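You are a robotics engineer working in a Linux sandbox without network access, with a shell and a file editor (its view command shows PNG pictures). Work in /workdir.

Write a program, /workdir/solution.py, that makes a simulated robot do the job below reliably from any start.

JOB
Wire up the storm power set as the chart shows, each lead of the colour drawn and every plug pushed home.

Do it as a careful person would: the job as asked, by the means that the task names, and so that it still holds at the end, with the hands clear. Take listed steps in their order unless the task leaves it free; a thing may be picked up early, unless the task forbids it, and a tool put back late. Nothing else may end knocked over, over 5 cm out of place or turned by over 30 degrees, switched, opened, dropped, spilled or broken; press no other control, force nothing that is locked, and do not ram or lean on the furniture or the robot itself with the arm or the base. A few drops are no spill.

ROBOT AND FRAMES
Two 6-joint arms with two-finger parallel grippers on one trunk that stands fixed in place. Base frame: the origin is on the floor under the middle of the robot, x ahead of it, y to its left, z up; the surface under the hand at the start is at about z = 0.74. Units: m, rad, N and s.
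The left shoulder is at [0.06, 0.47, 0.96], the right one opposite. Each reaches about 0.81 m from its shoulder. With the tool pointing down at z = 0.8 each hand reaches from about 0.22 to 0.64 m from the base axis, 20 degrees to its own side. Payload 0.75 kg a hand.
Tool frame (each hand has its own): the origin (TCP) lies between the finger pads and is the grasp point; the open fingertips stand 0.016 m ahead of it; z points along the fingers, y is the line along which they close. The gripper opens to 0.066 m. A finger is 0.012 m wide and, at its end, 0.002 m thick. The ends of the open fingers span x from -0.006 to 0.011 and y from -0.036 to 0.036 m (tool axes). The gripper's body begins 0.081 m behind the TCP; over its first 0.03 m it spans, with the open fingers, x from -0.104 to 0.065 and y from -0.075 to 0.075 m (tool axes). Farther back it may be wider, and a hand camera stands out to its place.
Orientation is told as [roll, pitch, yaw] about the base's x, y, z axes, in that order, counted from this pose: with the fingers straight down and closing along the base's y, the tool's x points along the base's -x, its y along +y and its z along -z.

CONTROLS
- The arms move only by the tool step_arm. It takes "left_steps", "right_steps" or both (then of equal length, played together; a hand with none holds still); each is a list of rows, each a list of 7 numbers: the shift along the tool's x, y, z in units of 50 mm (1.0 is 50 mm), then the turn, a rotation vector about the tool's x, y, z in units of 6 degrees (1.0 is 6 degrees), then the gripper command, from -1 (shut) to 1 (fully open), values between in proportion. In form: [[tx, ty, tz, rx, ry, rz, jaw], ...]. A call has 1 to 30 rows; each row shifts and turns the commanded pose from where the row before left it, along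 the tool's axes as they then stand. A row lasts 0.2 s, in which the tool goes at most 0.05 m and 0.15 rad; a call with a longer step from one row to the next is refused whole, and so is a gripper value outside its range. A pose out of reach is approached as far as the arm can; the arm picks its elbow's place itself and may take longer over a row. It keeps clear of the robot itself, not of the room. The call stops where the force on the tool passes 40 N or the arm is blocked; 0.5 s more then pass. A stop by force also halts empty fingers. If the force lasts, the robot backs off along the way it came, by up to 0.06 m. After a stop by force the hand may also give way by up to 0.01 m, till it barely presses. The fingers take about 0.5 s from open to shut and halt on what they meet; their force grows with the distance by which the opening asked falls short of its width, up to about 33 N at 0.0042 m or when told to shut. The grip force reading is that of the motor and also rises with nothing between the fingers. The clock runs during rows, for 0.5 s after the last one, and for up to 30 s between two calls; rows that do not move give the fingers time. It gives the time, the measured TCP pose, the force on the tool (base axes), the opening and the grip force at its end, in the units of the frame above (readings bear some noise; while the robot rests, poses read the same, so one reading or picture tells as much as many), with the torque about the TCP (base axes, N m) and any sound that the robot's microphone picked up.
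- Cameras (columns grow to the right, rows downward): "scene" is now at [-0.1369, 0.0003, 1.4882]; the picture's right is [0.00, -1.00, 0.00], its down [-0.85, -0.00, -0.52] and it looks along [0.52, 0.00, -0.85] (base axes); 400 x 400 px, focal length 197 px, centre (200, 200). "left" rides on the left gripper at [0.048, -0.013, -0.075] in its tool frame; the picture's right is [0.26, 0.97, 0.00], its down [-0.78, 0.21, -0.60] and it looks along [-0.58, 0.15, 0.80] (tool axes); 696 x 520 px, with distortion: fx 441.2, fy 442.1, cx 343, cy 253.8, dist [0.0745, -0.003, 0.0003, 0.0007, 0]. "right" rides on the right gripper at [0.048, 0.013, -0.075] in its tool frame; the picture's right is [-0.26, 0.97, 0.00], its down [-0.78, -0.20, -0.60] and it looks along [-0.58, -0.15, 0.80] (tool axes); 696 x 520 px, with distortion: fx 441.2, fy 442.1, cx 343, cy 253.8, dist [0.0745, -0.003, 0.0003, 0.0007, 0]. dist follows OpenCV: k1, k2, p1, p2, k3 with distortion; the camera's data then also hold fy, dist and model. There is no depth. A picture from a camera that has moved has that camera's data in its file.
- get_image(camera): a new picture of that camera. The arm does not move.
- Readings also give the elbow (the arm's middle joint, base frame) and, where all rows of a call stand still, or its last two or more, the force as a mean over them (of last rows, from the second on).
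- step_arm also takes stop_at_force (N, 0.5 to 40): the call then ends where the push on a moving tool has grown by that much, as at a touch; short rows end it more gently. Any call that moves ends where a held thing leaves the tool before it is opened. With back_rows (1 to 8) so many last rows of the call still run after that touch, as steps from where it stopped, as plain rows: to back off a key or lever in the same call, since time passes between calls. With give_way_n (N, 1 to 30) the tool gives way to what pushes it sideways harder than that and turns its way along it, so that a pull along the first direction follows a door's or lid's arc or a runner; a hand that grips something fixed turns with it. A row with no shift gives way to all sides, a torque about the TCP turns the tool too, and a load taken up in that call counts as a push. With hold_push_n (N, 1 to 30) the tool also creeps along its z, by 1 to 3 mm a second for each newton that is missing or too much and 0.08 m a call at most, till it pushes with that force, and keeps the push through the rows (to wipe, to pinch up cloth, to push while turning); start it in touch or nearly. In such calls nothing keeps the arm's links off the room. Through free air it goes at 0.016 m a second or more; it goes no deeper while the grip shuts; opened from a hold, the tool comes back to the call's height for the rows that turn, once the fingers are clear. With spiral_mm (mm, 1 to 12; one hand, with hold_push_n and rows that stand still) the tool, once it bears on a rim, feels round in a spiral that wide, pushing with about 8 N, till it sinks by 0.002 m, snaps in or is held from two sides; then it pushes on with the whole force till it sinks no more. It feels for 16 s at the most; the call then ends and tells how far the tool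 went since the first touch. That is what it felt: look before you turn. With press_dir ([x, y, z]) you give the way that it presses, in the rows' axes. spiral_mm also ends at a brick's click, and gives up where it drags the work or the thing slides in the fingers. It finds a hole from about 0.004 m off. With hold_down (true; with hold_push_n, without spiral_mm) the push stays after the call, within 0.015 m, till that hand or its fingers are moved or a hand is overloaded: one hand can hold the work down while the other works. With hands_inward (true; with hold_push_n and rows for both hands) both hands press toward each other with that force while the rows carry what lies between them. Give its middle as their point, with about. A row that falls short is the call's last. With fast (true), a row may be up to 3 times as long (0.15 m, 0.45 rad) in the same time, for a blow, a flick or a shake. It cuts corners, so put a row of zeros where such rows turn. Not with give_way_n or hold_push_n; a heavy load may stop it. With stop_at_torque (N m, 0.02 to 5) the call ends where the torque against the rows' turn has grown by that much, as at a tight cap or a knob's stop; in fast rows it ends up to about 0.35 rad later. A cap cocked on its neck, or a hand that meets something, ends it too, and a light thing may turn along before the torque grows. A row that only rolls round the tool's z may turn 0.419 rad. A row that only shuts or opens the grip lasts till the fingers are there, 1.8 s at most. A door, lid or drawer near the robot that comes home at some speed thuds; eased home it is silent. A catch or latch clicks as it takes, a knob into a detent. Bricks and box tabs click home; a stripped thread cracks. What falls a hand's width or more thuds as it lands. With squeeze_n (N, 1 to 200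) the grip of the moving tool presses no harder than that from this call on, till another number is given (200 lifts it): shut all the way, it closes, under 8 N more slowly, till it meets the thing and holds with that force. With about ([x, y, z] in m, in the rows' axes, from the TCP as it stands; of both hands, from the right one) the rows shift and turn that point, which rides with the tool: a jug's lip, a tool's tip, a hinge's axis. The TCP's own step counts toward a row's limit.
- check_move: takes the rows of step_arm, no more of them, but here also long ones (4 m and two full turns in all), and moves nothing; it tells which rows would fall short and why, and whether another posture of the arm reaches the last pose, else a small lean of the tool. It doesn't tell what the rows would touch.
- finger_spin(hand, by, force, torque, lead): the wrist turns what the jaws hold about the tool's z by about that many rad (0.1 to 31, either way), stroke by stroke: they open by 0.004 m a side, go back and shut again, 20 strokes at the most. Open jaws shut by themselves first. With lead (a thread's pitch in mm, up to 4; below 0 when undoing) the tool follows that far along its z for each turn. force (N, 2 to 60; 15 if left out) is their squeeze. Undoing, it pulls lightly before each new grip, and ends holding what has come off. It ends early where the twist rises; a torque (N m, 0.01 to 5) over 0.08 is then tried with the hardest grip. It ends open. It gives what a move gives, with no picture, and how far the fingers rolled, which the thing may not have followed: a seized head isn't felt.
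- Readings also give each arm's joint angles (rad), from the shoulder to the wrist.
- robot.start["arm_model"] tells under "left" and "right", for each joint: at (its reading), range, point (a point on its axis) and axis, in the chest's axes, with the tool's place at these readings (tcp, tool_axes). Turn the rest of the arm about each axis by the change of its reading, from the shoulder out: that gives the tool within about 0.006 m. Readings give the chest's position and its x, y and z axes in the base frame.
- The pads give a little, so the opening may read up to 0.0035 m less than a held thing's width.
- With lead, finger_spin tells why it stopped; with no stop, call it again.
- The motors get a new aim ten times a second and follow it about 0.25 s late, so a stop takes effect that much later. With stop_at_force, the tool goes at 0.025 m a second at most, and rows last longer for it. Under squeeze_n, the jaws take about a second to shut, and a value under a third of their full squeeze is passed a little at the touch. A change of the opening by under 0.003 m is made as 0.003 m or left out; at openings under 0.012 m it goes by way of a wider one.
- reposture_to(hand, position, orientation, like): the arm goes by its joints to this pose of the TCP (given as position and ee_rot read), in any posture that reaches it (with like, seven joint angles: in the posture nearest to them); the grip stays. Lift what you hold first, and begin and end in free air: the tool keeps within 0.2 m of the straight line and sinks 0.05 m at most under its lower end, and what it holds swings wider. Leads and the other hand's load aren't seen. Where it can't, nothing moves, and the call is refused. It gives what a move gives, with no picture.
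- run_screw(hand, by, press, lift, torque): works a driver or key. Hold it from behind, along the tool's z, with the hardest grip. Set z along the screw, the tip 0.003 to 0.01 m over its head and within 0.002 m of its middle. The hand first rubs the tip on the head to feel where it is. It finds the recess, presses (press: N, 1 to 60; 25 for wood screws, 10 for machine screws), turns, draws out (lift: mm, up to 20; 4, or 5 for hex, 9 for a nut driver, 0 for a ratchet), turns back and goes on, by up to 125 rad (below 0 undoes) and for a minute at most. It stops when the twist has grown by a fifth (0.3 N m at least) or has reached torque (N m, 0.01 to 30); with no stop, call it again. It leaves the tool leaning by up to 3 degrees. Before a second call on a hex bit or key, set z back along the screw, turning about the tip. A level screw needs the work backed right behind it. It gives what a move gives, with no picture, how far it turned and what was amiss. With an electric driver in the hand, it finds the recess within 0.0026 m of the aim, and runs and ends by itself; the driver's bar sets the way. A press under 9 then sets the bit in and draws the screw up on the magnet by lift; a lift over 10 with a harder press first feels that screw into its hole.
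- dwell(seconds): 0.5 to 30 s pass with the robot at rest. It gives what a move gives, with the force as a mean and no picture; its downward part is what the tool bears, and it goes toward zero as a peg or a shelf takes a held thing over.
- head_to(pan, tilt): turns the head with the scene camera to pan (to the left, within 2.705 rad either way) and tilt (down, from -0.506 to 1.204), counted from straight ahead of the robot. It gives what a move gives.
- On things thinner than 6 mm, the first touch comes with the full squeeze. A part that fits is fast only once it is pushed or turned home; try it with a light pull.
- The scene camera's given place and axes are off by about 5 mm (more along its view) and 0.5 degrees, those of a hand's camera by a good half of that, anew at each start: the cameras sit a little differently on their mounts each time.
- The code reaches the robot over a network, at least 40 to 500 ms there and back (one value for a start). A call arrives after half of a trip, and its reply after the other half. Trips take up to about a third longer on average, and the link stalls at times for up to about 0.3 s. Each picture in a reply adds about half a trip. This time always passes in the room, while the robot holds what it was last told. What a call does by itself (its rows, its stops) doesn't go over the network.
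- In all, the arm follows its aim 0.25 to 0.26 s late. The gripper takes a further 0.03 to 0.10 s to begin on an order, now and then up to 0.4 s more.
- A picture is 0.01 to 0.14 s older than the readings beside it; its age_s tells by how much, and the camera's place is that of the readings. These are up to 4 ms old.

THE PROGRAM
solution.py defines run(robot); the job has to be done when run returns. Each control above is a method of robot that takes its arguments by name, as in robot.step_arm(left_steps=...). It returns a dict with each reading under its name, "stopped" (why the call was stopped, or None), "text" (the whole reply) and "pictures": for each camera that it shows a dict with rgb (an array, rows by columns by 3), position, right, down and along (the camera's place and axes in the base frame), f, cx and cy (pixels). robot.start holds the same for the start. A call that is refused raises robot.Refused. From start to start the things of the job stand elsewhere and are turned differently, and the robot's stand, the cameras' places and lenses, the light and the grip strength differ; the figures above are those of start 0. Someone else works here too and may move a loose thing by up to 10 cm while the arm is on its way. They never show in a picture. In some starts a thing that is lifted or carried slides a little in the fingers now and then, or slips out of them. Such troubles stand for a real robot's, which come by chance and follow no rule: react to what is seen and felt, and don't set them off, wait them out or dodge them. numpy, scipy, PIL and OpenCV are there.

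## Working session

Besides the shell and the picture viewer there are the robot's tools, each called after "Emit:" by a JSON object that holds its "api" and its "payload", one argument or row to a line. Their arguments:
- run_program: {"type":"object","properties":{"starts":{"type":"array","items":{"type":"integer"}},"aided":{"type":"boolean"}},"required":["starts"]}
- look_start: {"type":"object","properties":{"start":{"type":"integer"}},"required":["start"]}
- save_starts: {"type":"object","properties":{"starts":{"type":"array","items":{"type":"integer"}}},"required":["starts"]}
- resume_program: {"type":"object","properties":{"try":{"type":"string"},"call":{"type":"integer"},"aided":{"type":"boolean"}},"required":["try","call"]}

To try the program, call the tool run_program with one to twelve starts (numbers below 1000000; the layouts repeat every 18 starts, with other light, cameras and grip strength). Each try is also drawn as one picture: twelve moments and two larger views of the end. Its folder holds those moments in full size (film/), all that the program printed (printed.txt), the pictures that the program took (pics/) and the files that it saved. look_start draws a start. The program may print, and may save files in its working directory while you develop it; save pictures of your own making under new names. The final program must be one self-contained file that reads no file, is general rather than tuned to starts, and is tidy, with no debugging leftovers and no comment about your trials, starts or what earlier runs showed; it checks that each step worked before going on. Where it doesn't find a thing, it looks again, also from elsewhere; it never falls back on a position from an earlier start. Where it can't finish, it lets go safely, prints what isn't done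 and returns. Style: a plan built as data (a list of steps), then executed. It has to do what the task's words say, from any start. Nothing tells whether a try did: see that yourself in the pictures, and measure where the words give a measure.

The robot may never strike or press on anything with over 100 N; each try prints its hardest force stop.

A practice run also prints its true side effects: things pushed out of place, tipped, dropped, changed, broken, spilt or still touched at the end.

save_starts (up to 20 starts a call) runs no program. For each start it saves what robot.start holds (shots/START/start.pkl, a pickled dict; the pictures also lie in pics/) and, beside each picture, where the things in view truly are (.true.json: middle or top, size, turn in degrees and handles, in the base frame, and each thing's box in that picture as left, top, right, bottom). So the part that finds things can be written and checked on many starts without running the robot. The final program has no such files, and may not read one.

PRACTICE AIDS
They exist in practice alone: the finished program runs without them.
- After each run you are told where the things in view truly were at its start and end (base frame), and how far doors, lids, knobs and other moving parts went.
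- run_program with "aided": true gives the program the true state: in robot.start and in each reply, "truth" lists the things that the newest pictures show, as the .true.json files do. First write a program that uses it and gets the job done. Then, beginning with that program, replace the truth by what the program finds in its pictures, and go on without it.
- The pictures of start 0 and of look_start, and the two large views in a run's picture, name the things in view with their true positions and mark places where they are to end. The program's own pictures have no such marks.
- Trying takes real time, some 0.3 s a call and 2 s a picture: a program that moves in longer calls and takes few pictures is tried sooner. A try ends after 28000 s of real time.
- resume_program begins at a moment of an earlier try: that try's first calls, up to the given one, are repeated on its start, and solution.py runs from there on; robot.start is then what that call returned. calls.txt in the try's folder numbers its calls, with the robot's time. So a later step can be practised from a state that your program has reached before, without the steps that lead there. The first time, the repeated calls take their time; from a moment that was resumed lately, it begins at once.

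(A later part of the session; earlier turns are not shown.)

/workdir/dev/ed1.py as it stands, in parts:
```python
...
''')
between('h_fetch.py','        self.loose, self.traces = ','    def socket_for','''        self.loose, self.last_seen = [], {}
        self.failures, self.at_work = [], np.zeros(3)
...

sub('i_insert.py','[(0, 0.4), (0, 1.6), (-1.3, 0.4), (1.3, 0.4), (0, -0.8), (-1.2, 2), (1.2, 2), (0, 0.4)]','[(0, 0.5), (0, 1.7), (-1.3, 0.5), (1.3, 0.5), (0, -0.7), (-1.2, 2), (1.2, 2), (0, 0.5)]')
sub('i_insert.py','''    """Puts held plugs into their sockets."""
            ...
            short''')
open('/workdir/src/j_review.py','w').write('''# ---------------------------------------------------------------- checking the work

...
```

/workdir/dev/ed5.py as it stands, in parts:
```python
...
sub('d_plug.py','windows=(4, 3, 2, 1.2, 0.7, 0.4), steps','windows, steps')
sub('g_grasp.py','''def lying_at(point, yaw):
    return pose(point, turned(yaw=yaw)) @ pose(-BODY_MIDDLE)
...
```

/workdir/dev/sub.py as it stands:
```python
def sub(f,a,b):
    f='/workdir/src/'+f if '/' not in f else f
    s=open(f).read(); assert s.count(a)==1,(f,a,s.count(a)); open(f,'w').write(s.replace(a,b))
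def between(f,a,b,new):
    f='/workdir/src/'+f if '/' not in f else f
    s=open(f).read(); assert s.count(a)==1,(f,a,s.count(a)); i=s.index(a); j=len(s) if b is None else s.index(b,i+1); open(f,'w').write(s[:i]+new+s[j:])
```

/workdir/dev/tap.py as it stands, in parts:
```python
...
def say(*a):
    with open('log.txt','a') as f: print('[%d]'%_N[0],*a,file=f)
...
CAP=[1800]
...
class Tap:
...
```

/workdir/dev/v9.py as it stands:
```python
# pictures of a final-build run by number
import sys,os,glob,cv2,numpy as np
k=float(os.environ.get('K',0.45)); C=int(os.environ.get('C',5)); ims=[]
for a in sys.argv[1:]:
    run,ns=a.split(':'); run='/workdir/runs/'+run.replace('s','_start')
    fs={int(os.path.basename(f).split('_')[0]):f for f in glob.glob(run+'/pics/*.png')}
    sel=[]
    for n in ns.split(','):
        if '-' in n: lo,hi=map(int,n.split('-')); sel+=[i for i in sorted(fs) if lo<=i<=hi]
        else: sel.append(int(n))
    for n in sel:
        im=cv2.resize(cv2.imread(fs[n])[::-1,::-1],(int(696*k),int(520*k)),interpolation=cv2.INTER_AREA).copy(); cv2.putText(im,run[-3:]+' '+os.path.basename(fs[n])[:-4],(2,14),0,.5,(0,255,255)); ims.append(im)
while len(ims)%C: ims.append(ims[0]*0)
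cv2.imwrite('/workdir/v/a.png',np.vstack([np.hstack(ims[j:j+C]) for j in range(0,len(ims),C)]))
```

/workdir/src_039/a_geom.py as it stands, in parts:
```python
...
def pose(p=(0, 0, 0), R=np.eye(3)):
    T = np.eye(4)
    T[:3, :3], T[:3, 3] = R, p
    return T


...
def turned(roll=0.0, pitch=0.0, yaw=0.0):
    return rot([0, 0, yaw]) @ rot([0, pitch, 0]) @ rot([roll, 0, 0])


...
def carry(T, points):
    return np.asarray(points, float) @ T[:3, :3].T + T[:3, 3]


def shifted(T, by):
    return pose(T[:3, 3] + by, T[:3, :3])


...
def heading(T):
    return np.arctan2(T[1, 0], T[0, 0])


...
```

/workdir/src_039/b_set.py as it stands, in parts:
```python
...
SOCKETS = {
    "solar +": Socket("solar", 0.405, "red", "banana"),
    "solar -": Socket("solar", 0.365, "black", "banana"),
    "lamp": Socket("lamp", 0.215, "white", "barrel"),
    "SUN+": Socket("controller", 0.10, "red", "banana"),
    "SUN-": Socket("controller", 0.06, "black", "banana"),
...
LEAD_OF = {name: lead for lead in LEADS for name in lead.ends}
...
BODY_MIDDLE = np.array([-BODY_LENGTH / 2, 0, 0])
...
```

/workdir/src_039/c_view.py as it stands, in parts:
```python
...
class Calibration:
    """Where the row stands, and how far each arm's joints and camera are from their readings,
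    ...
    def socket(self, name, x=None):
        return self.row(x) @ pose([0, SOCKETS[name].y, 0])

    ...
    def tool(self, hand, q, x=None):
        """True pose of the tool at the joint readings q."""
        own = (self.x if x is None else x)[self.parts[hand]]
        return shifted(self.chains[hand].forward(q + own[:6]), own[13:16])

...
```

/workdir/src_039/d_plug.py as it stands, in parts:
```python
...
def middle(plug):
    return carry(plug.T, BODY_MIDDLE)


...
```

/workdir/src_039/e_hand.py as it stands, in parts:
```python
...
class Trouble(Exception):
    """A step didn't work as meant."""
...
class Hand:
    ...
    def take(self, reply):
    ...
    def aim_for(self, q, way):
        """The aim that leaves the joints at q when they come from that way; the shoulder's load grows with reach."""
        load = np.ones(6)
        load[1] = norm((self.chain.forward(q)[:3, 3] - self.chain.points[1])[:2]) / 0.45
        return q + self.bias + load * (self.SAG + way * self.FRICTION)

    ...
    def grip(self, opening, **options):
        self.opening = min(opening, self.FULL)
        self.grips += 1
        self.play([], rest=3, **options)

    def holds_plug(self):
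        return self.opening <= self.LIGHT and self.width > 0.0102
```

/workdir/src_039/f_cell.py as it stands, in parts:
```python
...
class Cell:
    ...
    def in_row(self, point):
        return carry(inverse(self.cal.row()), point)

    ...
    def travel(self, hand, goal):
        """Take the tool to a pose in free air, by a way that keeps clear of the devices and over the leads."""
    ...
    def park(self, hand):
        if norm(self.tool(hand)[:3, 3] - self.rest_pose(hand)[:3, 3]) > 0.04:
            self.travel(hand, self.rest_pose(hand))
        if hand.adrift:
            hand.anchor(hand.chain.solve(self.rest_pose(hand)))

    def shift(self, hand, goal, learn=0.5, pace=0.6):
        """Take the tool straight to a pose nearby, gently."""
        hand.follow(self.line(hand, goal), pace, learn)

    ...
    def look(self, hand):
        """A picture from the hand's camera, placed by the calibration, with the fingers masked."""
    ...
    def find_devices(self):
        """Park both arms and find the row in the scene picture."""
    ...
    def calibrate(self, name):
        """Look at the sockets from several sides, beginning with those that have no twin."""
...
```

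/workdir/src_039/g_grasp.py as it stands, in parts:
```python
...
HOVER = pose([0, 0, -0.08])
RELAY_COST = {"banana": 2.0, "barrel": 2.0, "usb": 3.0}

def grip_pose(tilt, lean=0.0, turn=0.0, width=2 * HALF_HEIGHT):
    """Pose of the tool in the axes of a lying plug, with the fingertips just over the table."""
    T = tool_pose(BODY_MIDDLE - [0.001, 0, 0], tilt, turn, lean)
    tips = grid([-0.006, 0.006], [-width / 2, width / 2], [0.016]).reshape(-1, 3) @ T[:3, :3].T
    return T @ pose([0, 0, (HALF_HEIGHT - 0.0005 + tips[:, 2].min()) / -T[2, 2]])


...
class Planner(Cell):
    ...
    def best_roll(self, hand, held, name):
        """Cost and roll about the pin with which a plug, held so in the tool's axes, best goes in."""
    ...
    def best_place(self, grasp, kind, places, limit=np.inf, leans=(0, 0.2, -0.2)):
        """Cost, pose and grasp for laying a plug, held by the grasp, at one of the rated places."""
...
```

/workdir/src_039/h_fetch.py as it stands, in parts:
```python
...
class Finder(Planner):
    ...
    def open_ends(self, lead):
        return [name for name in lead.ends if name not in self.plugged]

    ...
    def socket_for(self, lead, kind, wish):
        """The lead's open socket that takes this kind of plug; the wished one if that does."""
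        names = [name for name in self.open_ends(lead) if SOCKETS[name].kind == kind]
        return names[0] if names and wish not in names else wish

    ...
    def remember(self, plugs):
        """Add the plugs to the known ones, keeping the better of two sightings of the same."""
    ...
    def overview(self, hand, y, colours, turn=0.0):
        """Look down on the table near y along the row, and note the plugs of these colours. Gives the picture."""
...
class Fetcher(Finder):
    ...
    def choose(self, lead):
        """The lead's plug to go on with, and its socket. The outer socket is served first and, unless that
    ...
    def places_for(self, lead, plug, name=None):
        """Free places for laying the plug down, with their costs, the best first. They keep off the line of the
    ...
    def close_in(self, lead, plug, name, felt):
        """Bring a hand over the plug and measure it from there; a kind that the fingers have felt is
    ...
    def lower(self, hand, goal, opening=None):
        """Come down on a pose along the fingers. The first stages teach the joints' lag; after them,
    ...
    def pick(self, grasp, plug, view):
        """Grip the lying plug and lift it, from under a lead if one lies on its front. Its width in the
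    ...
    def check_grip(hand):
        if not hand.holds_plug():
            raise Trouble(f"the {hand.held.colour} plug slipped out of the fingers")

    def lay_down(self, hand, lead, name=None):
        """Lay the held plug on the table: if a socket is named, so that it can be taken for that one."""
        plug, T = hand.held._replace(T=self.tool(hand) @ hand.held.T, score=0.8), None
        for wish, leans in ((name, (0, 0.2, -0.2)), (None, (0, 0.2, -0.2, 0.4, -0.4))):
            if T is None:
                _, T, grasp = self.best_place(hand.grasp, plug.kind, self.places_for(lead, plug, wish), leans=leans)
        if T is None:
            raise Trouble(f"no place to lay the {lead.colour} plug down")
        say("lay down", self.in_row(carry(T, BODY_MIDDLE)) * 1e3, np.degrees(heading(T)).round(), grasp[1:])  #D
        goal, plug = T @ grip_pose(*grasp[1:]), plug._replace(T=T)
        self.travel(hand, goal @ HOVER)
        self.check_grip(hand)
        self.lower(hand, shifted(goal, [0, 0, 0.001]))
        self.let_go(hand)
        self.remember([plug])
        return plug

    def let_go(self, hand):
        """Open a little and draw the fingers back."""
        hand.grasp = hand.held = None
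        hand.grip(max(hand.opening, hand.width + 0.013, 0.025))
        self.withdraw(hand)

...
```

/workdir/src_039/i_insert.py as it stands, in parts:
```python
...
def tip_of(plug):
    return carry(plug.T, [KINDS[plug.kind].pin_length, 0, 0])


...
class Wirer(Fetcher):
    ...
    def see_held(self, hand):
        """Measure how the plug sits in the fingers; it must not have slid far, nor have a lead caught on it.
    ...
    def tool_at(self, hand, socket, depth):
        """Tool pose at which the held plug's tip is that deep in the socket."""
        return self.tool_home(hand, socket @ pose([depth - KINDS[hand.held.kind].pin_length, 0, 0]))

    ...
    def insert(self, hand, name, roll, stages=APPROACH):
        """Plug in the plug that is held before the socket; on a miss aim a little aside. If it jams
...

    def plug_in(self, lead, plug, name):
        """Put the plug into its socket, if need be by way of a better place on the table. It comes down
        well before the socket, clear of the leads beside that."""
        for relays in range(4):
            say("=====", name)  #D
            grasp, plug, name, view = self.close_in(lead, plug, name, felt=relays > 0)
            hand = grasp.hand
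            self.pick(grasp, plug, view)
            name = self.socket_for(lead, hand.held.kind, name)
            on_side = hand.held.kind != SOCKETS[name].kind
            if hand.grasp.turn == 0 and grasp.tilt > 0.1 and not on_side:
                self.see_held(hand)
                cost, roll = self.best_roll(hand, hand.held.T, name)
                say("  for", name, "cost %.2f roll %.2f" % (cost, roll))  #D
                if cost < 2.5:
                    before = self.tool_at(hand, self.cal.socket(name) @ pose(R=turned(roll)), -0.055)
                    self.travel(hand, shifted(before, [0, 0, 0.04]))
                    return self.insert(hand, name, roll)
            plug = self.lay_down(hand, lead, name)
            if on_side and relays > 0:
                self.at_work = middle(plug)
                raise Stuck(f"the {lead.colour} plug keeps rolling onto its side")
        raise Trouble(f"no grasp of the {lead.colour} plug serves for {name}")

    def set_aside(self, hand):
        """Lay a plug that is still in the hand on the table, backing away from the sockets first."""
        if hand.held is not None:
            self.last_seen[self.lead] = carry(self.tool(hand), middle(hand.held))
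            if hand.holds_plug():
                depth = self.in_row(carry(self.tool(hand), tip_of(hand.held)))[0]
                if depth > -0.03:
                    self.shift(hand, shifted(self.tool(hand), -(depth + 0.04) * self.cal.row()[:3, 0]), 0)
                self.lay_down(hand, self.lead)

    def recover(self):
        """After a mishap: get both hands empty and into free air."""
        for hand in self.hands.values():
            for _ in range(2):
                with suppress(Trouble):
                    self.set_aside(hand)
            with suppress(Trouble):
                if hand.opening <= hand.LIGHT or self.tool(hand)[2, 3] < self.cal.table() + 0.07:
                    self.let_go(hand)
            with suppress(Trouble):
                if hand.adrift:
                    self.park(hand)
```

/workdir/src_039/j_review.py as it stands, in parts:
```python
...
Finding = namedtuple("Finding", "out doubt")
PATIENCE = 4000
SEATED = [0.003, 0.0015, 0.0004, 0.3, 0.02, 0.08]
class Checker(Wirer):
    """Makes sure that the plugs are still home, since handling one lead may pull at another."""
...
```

```bash
cd /workdir && cat > /tmp/ed2.py <<'E'
import sys; sys.path.insert(0,'dev')
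from sub import *
between('h_fetch.py','    def lay_down(self','    def let_go(self','''    def lay_down(self, hand, lead, name=None, tip=0):
        """Lay the held plug on the table: if a socket is named, so that it can be taken for that one.
        With a tip of 1 or -1 the hand leans so far to that side that the plug falls onto its next face."""
        plug, T = hand.held._replace(T=self.tool(hand) @ hand.held.T, score=0.8), None
        far = tip * TIPPING_LEAN * np.cos(hand.grasp.turn)
        ways = [(wish, [lean]) for lean in (far, -far) for wish in (name, None) if tip]
        for wish, leans in ways + [(name, (0, 0.2, -0.2)), (None, (0, 0.2, -0.2, 0.4, -0.4))]:
            if T is None:
                _, T, grasp = self.best_place(hand.grasp, plug.kind, self.places_for(lead, plug, wish), leans=leans)
        if T is None:
            raise Trouble(f"no place to lay the {lead.colour} plug down")
        say("lay down", self.in_row(carry(T, BODY_MIDDLE)) * 1e3, np.degrees(heading(T)).round(), grasp[1:])  #D
        goal, plug = T @ grip_pose(*grasp[1:]), plug._replace(T=T)
        self.travel(hand, goal @ HOVER)
        self.check_grip(hand)
        self.lower(hand, shifted(goal, [0, 0, 0.001]))
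        if abs(grasp.lean) > 0.5:
            self.look(hand)  #D
            hand.grip(0.021)
            self.look(hand)  #D
            self.shift(hand, shifted(goal, goal[:3, 2] * [-0.025, -0.025, 0] + [0, 0, 0.005]), 0, pace=0.3)
            self.look(hand)  #D
        self.let_go(hand)
        self.remember([plug])
        return plug

''')
sub('g_grasp.py','''RELAY_COST =''','''TIPPING_LEAN = 0.82
RELAY_COST =''')
E
python3 /tmp/ed2.py
cat > dev/e13.py <<'E'


import os as _os
def setup(robot):
    now=dict(robot.start); robot=Tap(robot); CAP[0]=now['clock']+500
    robot.start=_pk.load(open('/workdir/shots/285/start.pkl','rb')); w=Checker(robot)
    robot.start=now
    r=robot.dwell(seconds=0.5)
    for h in w.hands.values():
        h.take(r); h.aim=h.aim_for(h.q,0); h.adrift=True
    w.plugged={'lamp','SUN+','SUN-','solar +','solar -'}
    f='/workdir/dev/cal285.pkl'
    if _os.path.exists(f):
        row,x=_pk.load(open(f,'rb'))
        w.cal=Calibration({k:h.chain for k,h in w.hands.items()},row); w.cal.x=x; w.cal.add=lambda *a:None
        for h in w.hands.values(): w.park(h)
    else:
        w.find_devices(); w.calibrate('right'); w.calibrate('left')
        for y in (-0.06,0.11): w.overview(w.hands['right'],-y,[])
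        _pk.dump((w.cal.first_row,w.cal.x),open('cal285.pkl','wb'))
        w.cal.add=lambda *a:None
    w.last_seen[LEAD_OF['LAMP']]=carry(w.cal.row(),[-0.16,0.0,-0.033])
    return w
def run(robot):
    w=setup(robot); lead=w.lead=LEAD_OF['LAMP']
    for tip in (1,-1,-1,1,0):
        try:
            plug,name=w.choose(lead)
            grasp,plug,name,view=w.close_in(lead,plug,name,True); hand=grasp.hand
            w.pick(grasp,plug,view); w.look(hand)
            say('RESULT',hand.held.kind,'next tip',tip)
            if hand.held.kind=='usb':
                w.see_held(hand); cost,roll=w.best_roll(hand,hand.held.T,name); say('cost',cost)
                if cost<2.5:
                    w.travel(hand,shifted(w.tool_at(hand,w.cal.socket(name),-0.055),[0,0,0.04])); w.insert(hand,name,0); break
                w.lay_down(hand,lead,name)
            else: w.lay_down(hand,lead,name,tip)
        except Trouble as t:
            say('TROUBLE',t); w.recover()
    say('END',max(h.reply["clock"] for h in w.hands.values()))
E
dev/build.sh dev/e13.py
```

```text
2089 solution.py
```

Emit:
{"api": "resume_program", "payload": {
  "try": "039_start285",
  "call": 326,
  "aided": true
}}

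```text
start 285: the program ran to its end; ended at 775 s after 93 calls; force stops 0; side effects: none; picture: runs/041_start285/film.png
truly, at the start (base frame, m): red lead middle [0.339, 0.24, 0.742]; red plug middle [0.353, 0.102, 0.746], turned 180.0 degrees; red plug middle [0.305, 0.103, 0.746], turned 175.0 degrees; green lead middle [0.347, -0.225, 0.742]; green plug middle [0.357, -0.12, 0.746], turned 27.0 degrees; black lead middle [0.405, 0.246, 0.744]; black plug middle [0.494, 0.137, 0.746], turned -153.0 degrees; black plug middle [0.452, 0.114, 0.746], turned -155.0 degrees; red lead middle [0.516, -0.424, 0.742]; red plug middle [0.463, -0.312, 0.746], turned 38.0 degrees; red plug middle [0.5, -0.282, 0.746], turned 38.0 degrees; white lead middle [0.508, -0.085, 0.742]; white plug middle [0.509, -0.203, 0.746], turned 165.0 degrees; white plug middle [0.463, -0.191, 0.746], turned 165.0 degrees; black lead middle [0.343, -0.433, 0.742]; black plug middle [0.338, -0.293, 0.746], turned -8.0 degrees
truly, at the end (base frame, m): red lead middle [0.424, 0.155, 0.757]; red plug middle [0.534, 0.0, 0.78], turned -90.0 degrees; green lead middle [0.345, -0.224, 0.742]; green plug middle [0.314, -0.142, 0.746], turned 27.0 degrees; black lead middle [0.431, 0.138, 0.757]; black plug middle [0.533, -0.04, 0.78], turned -90.0 degrees; red lead middle [0.516, -0.424, 0.742]; white lead middle [0.523, 0.034, 0.786]; white plug middle [0.53, -0.08, 0.78], turned 90.0 degrees; black lead middle [0.343, -0.433, 0.742]; black plug middle [0.338, -0.293, 0.746], turned -8.0 degrees; wiring chart middle [0.793, -0.175, 0.918], turned -86.0 degrees
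```

```bash
cd /workdir; cut -c1-170 runs/041_start285/log.txt; ls runs/041_start285/pics/*.png | xargs -n1 basename | tr '\n' ' '
```

```text
[33] search ('LAMP', 'lamp') 0 0 ['0.80']
[33] choose [('0.80 0.0', 'barrel', array([-194.,   44.]), 'LAMP')]
[35] near right [0.35 0.   0.  ] usb 0.75 moved 3 turn 0.00 [-195.46   44.12  -30.67] -63.0
[35]   crowded False 0 0.0 0.0
[40]   lower [-0.51  0.19 -0.14] [0.9 2.1 1.2]
[40] down [-0.51  0.19 -0.14 -1.32 -1.24 -3.74] [0.9 2.1 1.2]
[41] gentle 12.6 8.5 0
[42] width 12.1 ['barrel'] 20.7
[44] RESULT barrel next tip 1
[44] lay down [-150.    -0.   -33.5] -63.0 (0.35, np.float64(0.82), 0.0)
[50]   lower [ 0.29  0.49 -0.86] [-2.1 -5.2  3.7]
[57] choose [('0.80 0.0', 'barrel', array([-150.,   -0.]), 'LAMP')]
[60] near right [0.35 0.   0.  ] usb 0.77 moved 17 turn 0.46 [-162.49   11.09  -32.21] -37.0
[62] near right [0.35 0.   0.  ] usb 0.65 moved 2 turn 0.01 [-164.03   12.04  -31.43] -37.0
[62]   landings [(-24, 36), (-16, 40), (-8, 31), (0, 13), (8, 12), (16, 24), (24, 36)]
[62]   crowded True 0.008 57.0 0.0
[62]   room 0.012
[68]   lower [0.28 0.   0.27] [-0.9 -2.2  2.1]
[69] down [ 1.11 -0.09  0.55 -3.49  2.56  4.37] [-1.9 -4.4  2. ]
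[70] gentle 15.4 9.1 0
[71] width 15.0 ['usb'] 23.8
[73] RESULT usb next tip -1
[74]   held 0.67 [-5.23  0.96 -2.33] [-0.87  3.29 -1.11] w 15.0
[74] cost 0.2613555798528236
[76]   at -42.0 [-42.1    1.02   1.57] [-5.7 -6.5  1.6]
[78]   held 0.81 [-1.56  0.81 -0.66] [-0.37 -1.64 -0.17] w 15.0
[78]   socket 0.98 [-2.51  0.65  0.25] [0.19 0.04 0.09]
[78]   at -29.0 [-27.36   0.25   0.13] [-5.7 -6.7  1.5]
[80]   held 0.79 [ 0.08  0.07 -0.19] [-0.53  0.52 -0.27] w 15.0
[80]   socket 0.98 [-1.06  0.32  0.51] [0.19 0.04 0.1 ]
[80]   at -17.0 [-16.01  -0.33  -1.55] [-4.1 -3.2  0.9]
[81]   at -10.0 [-10.12  -0.08   0.07] [-7.  -7.5  1.4]
[82]   at -4.0 [-4.3   0.04  0.26] [-6.9 -7.2  1.2]
[82]   enter [-4.3   0.04 -0.24] [0. 0.]
[83]   push 2 [ 2.07 -2.7   1.79] [-0.13 -0.11 -0.39] [-7.52 -7.53  1.43] False
[84]   push 2 [ 2.92 -1.26 -0.08] [-0.23  0.17 -0.21] [-10.09  -7.68   0.98] False
[85]   push 5 [ 3.42 -1.07 -0.97] [-0.18  0.26 -0.08] [-11.17  -6.67   0.3 ] False
[86]   push 8 [ 5.91 -0.24 -0.89] [-0.01  0.16 -0.11] [-15.91  -7.9    1.13] False
[87]   push 10 [ 6.15 -0.04 -0.3 ] [ 0.    0.31 -0.08] [-17.53  -7.67   1.26] False
[88]   push 15 [ 6.82 -0.08 -0.56] [ 0.    0.15 -0.1 ] [-19.11  -4.81   0.63] False
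[89]   push 19 [ 7.49 -0.02 -0.6 ] [-0.1   0.16 -0.18] [-23.15  -5.99   0.04] False
[90]   push 23 [10.87 -0.39 -0.28] [ 0.29 -0.16 -0.05] [-16.03   1.52  -4.42] True
[93]   in LAMP
[93] END 774.8
370_right.png 376_scene.png 378_right.png 380_right.png 382_right.png 384_right.png 386_right.png 389_left.png 391_left.png 394_left.png 396_left.png 398_left.png 401_right.png 403_right.png 405_right.png 407_right.png 417_right.png 424_right.png 426_right.png 428_right.png 434_right.png 436_right.png 447_right.png 448_right.png 452_right.png 455_right.png 
```

```bash
cd /workdir && python3 dev/v9.py 041s285:407,417,424,426,428,434,436,447,452,455; cp v/a.png v/b.png; python3 - <<'E'
import cv2
im=cv2.imread('/workdir/runs/041_start285/film.png'); a=cv2.imread('/workdir/v/a.png')
import numpy as np
b=im[600:]; b=cv2.resize(b,(a.shape[1],int(b.shape[0]*a.shape[1]/b.shape[1])))
cv2.imwrite('/workdir/v/a.png',np.vstack([a,b]))
E
```

```text
(no output)
```

View /workdir/v/a.png

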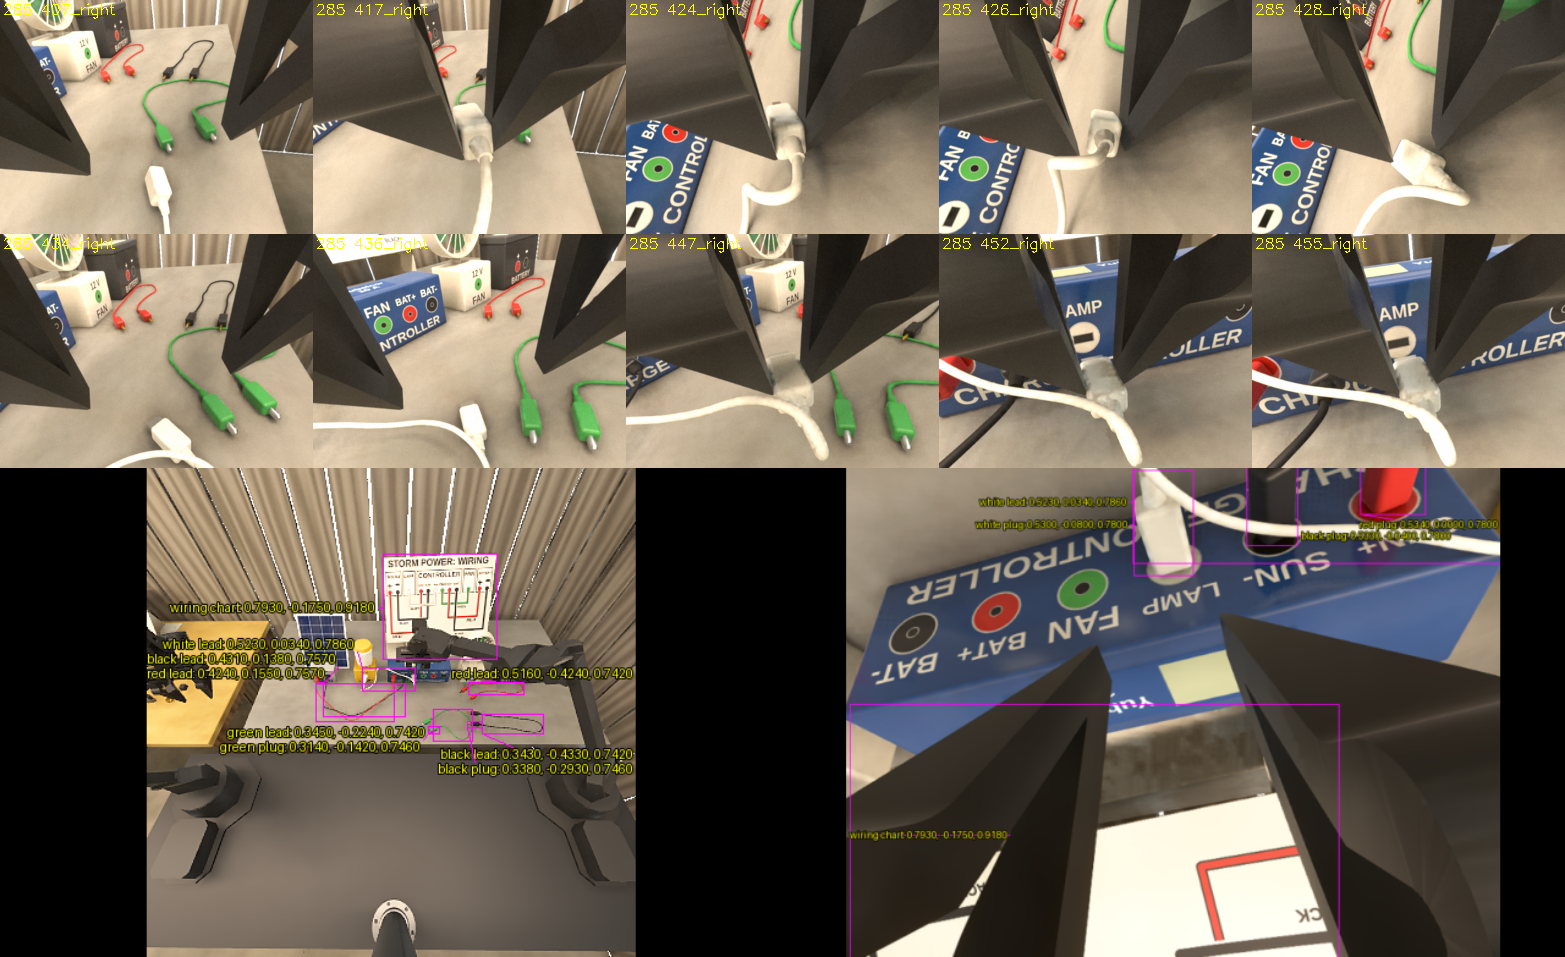

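```bash
cd /workdir && cat > /tmp/ed3.py <<'E'
import sys; sys.path.insert(0,'dev')
from sub import *
sub('h_fetch.py','''        far = tip * TIPPING_LEAN * np.cos(hand.grasp.turn)
        ways = [(wish, [lean]) for lean in (far, -far) for wish in (name, None) if tip]
''','''        side = tip * np.cos(hand.grasp.turn)
        ways = [(wish, [side * lean]) for lean in TIPPING_LEANS for wish in (name, None) if tip]
''')
sub('h_fetch.py','''            self.look(hand)  #D
            hand.grip(0.021)
            self.look(hand)  #D
''','''            hand.grip(0.021)
''')
sub('h_fetch.py','''0, pace=0.3)
            self.look(hand)  #D
''','''0, pace=0.3)
''')
sub('g_grasp.py','TIPPING_LEAN = 0.82\n','TIPPING_LEANS = (0.82, 0.74, -0.82, -0.74)\n')
between('i_insert.py','    def plug_in(self','    def recover(self','''    def plug_in(self, lead, plug, name):
        """Put the plug into its socket, if need be by way of a better place on the table, where a flat plug
        that lies on its side is tipped over. It comes down well before the socket, clear of the leads beside that."""
        for relays in range(4):
            say("=====", name)  #D
            grasp, plug, name, view = self.close_in(lead, plug, name, felt=relays > 0)
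            hand = grasp.hand
            self.pick(grasp, plug, view)
            name = self.socket_for(lead, hand.held.kind, name)
            fits = hand.held.kind == SOCKETS[name].kind
            if fits and hand.grasp.turn == 0 and grasp.tilt > 0.1:
                self.see_held(hand)
                cost, roll = self.best_roll(hand, hand.held.T, name)
                say("  for", name, "cost %.2f roll %.2f" % (cost, roll))  #D
                if cost < 2.5:
                    before = self.tool_at(hand, self.cal.socket(name) @ pose(R=turned(roll)), -0.055)
                    self.travel(hand, shifted(before, [0, 0, 0.04]))
                    return self.insert(hand, name, roll)
            on_side = not fits and SOCKETS[name].kind == "usb"
            plug = self.lay_down(hand, lead, name, tip=on_side * (-1) ** relays)
        self.at_work = middle(plug)
        raise (Stuck if on_side else Trouble)(f"no grasp of the {lead.colour} plug serves for {name}")

    def mistaken(self, plug):
        """Whether a round plug that didn't go into its socket may be the lead's flat one, held on its side."""
        sockets = {SOCKETS[name].kind: name for name in self.open_ends(self.lead)}
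        return plug.kind == "barrel" and "usb" in sockets and sockets.get("barrel") in self.seats

    def set_aside(self, hand):
        """Lay a plug that is still in the hand on the table, backing away from the sockets first."""
        if hand.held is not None:
            self.last_seen[self.lead] = carry(self.tool(hand), middle(hand.held))
            if hand.holds_plug():
                depth = self.in_row(carry(self.tool(hand), tip_of(hand.held)))[0]
                if depth > -0.03:
                    self.shift(hand, shifted(self.tool(hand), -(depth + 0.04) * self.cal.row()[:3, 0]), 0)
                self.lay_down(hand, self.lead, tip=int(self.mistaken(hand.held)))

''')
sub('j_review.py','PATIENCE = 4000','PATIENCE = 3000')
E
python3 /tmp/ed3.py; dev/build.sh final; python3 dev/unused.py; grep -v "s step_arm$\|s get_image$" runs/039_start283/calls.txt | head; grep -v "s step_arm$\|s get_image$" runs/039_start285/calls.txt | head -20; cat runs/039_start283/printed.txt
```

```text
1973 solution.py
attrs never read set()
any_steps 539 {'_part', '_plug'}
1 2.4 s reposture_to
2 4.5 s reposture_to
3 5.9 s head_to
52 161.6 s reposture_to
1 2.4 s reposture_to
2 4.3 s reposture_to
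3 5.6 s head_to
440 873.5 s reposture_to
1101 2172.0 s reposture_to
1176 2340.8 s reposture_to
1517 3115.0 s reposture_to
1795 3721.9 s reposture_to
All twelve plugs are home.
```

```bash
cd /workdir && sed -n '38,62p' runs/039_start283/calls.txt | tr '\n' ';'; python3 dev/v9.py 039s283:18-80
```

```text
38 121.5 s step_arm;39 121.7 s get_image;40 133.3 s step_arm;41 139.2 s step_arm;42 139.4 s get_image;43 143.0 s step_arm;44 144.7 s step_arm;45 146.1 s step_arm;46 147.4 s step_arm;47 150.1 s step_arm;48 152.5 s step_arm;49 153.8 s step_arm;50 154.8 s step_arm;51 160.6 s step_arm;52 161.6 s reposture_to;53 167.9 s step_arm;54 168.1 s get_image;55 170.9 s step_arm;56 172.5 s step_arm;57 173.6 s step_arm;58 174.7 s step_arm;59 176.2 s step_arm;60 178.6 s step_arm;61 180.4 s step_arm;62 181.9 s step_arm;
```

View /workdir/v/a.png

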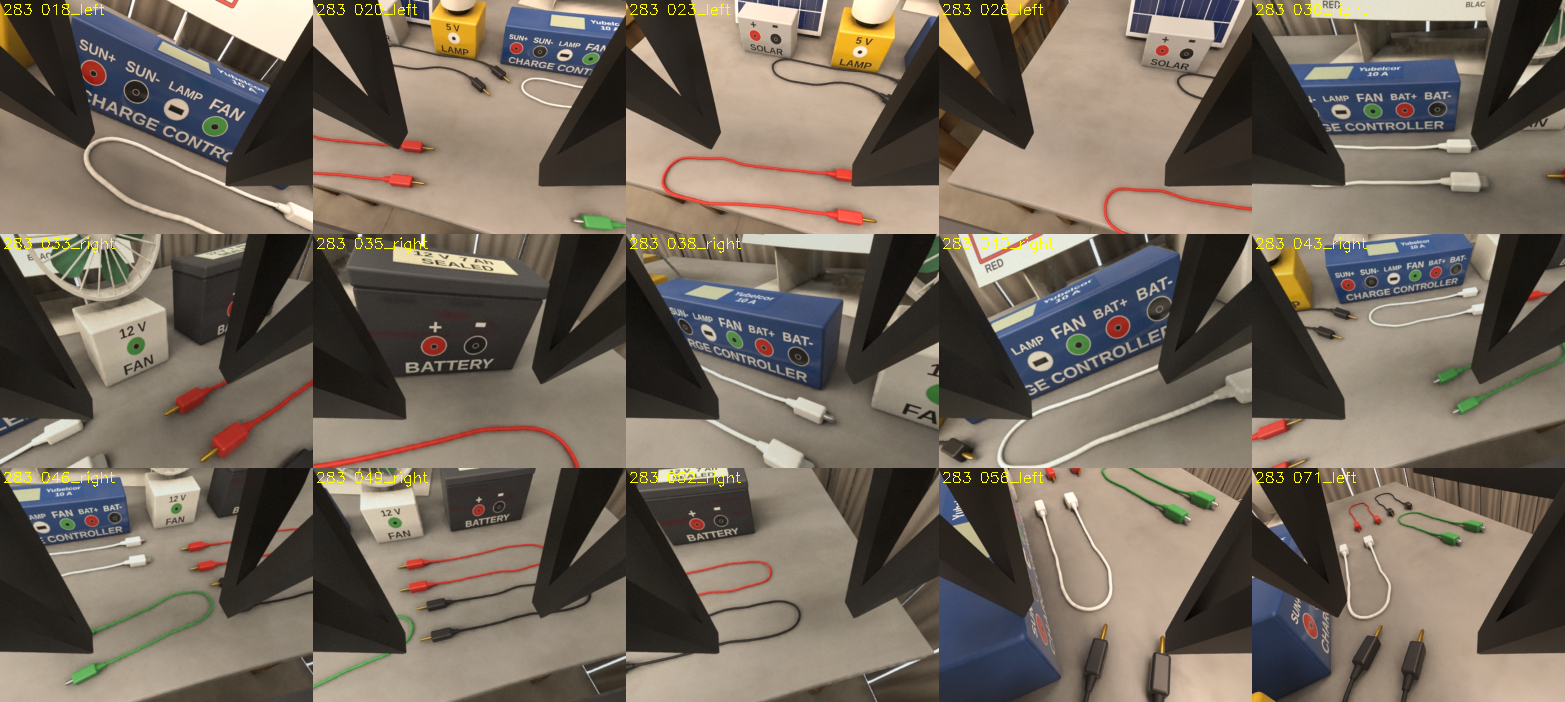

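```bash
cd /workdir && for d in runs/03[3-8]_start*; do s=${d##*start}; if [ $((s%18)) = 13 ]; then echo == $d; grep -m1 -A9 "^\[[0-9]*\] ===== " $d/log.txt | cut -c1-150; fi; done; echo; for d in runs/03[678]_start*; do grep -H "\] down \|\]   lower " $d/log.txt; done | python3 -c "
import sys,re,numpy as np
o=[]
for l in sys.stdin:
    f=np.array(re.findall(r'\[([^\[\]]*)\]',l)[-1].split(),float); o.append((np.linalg.norm(f),l.strip()[5:150]))
o.sort(reverse=True); print(len(o)); [print('%.0f'%a,b) for a,b in o[:14]]"
```

```text
== runs/033_start157
[39] ===== solar -
[39] direct inf relay 3.12
[42] near left [-0.2  0.2  0. ] banana 0.88 moved 11 turn 0.02 [-31.06 122.97 -32.55] -127.0
[42]   crowded False 0 0.0 0.0
[47]   lower [-1.38 -0.03  0.6 ] [-7.6  8.8  2.1]
[47] down [-1.38 -0.03  0.6  -0.17 -0.57 -0.56] [-7.6  8.8  2.1]
[48] gentle 12.4 9.9
[49] width 11.9 ['banana'] 30.5
[50] lay down [-150.   120.   -33.5] -127.0 (-0.2, 0, 0.0)
[55]   lower [-0.36 -0.24 -1.23] [ 1.9 -3.8  6. ]
== runs/034_start175
[39] ===== solar -
[39] direct inf relay 3.12
[42] near left [-0.2  0.2  0. ] banana 0.86 moved 11 turn 0.02 [-30.81 124.03 -32.39] -127.0
[42]   crowded False 0 0.0 0.0
[47]   lower [-0.07  0.02  0.44] [-7.5  9.3  2.3]
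[47] down [-0.07  0.02  0.44  0.94  0.25  0.77] [-7.5  9.3  2.3]
[48] gentle 12.2 9.7
[49] width 11.9 ['banana'] 28.9
[50] lay down [-150.   120.   -33.5] -127.0 (-0.2, 0, 0.0)
[55]   lower [-0.84 -0.92  1.31] [ 0.8 -3.2  1.5]
== runs/038_start265
[39] ===== solar -
[39] direct 2.75 relay 2.76
[42] near left [0.2  0.45 0.3 ] banana 0.92 moved 3 turn 0.00 [-30.91 124.46 -32.16] -126.0
[42]   crowded False 0 0.0 0.0
[47]   lower [ 0.01 -1.04  4.04] [-9.   9.2  7.8]
[47] down [ 0.01 -1.04  4.04  0.94 -9.32 -4.77] [-9.   9.2  7.8]
[48] gentle 15.1 8.1 0.45
[49] lifted 13.3
[50] width 12.2 ['banana'] 25.5
[52]   held 0.73 [ 0.41 -1.74 -5.94] [-1.33 -0.48 -0.42] w 12.2

758
30 037_start242/log.txt:[443]   lower [ 4.21  0.63 12.1 ] [ -6.  -13.2  26.4]
28 038_start260/log.txt:[555]   lower [ 4.06  1.39 10.09] [ -8.4 -13.   23.6]
25 038_start260/log.txt:[557] down [  3.49   4.83   9.81  23.   -15.55  -0.77] [-0.6 -3.3 24.6]
25 038_start269/log.txt:[48] down [ 0.63  1.28  5.27 -7.29 -7.49 -0.8 ] [-14.1  10.7  17.4]
25 038_start269/log.txt:[48]   lower [0.63 1.28 5.27] [-14.1  10.7  17.4]
23 038_start252/log.txt:[298] down [-1.01 -1.28  4.05  2.73 -8.45 -3.99] [-14.4  -8.2  16.1]
23 038_start252/log.txt:[298]   lower [-1.01 -1.28  4.05] [-14.4  -8.2  16.1]
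22 037_start237/log.txt:[451] down [-0.21 -1.54  1.   -0.01 -3.84 -2.56] [ -7.6 -10.9  17.3]
22 037_start237/log.txt:[451]   lower [-0.21 -1.54  1.  ] [ -7.6 -10.9  17.3]
21 037_start248/log.txt:[591] down [-0.88 -1.19 -0.11 -0.56  4.68 -4.7 ] [ -3.  -10.1  18.3]
21 037_start248/log.txt:[591]   lower [-0.88 -1.19 -0.11] [ -3.  -10.1  18.3]
21 038_start261/log.txt:[268] down [ 0.14  0.25  2.94  2.8  -3.18  2.28] [-13.8  -7.2  14. ]
21 038_start261/log.txt:[268]   lower [0.14 0.25 2.94] [-13.8  -7.2  14. ]
21 038_start252/log.txt:[142] down [ 1.47  0.15 -0.21 -4.3   0.34  9.44] [-9.3 10.6 15.4]
```

```bash
cd /workdir && cat > dev/v10.py <<'E'
# the last review's six pictures of final-build runs, cropped round the sockets, one row per run
import sys,os,glob,cv2,numpy as np
k=float(os.environ.get('K',0.72)); rows=[]
for a in sys.argv[2:]:
    run=glob.glob('/workdir/runs/%s_start%s'%(sys.argv[1],a))[0]
    fs=sorted(glob.glob(run+'/pics/*.png'),key=lambda f:int(os.path.basename(f).split('_')[0]))[-6:][::-1]
    row=[]
    for i,f in enumerate(fs):
        w=(150,115,190,190,115,150)[i]
        im=cv2.imread(f)[::-1,::-1][150:390,365-w:365+w]
        im=(255*(im/255.)**0.8).astype('uint8')
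        row.append(cv2.resize(im,None,fx=k,fy=k,interpolation=cv2.INTER_AREA))
    row=np.hstack(row).copy(); cv2.putText(row,a,(2,14),0,.55,(0,0,255),2); rows.append(row)
cv2.imwrite('/workdir/v/%s.png'%os.environ.get('O','a'),np.vstack(rows))
E
K=0.85 python3 dev/v10.py 039 276 277 278 279 280 281; K=0.85 O=b python3 dev/v10.py 039 282 283 284 286 287
```

```text
(no output)
```

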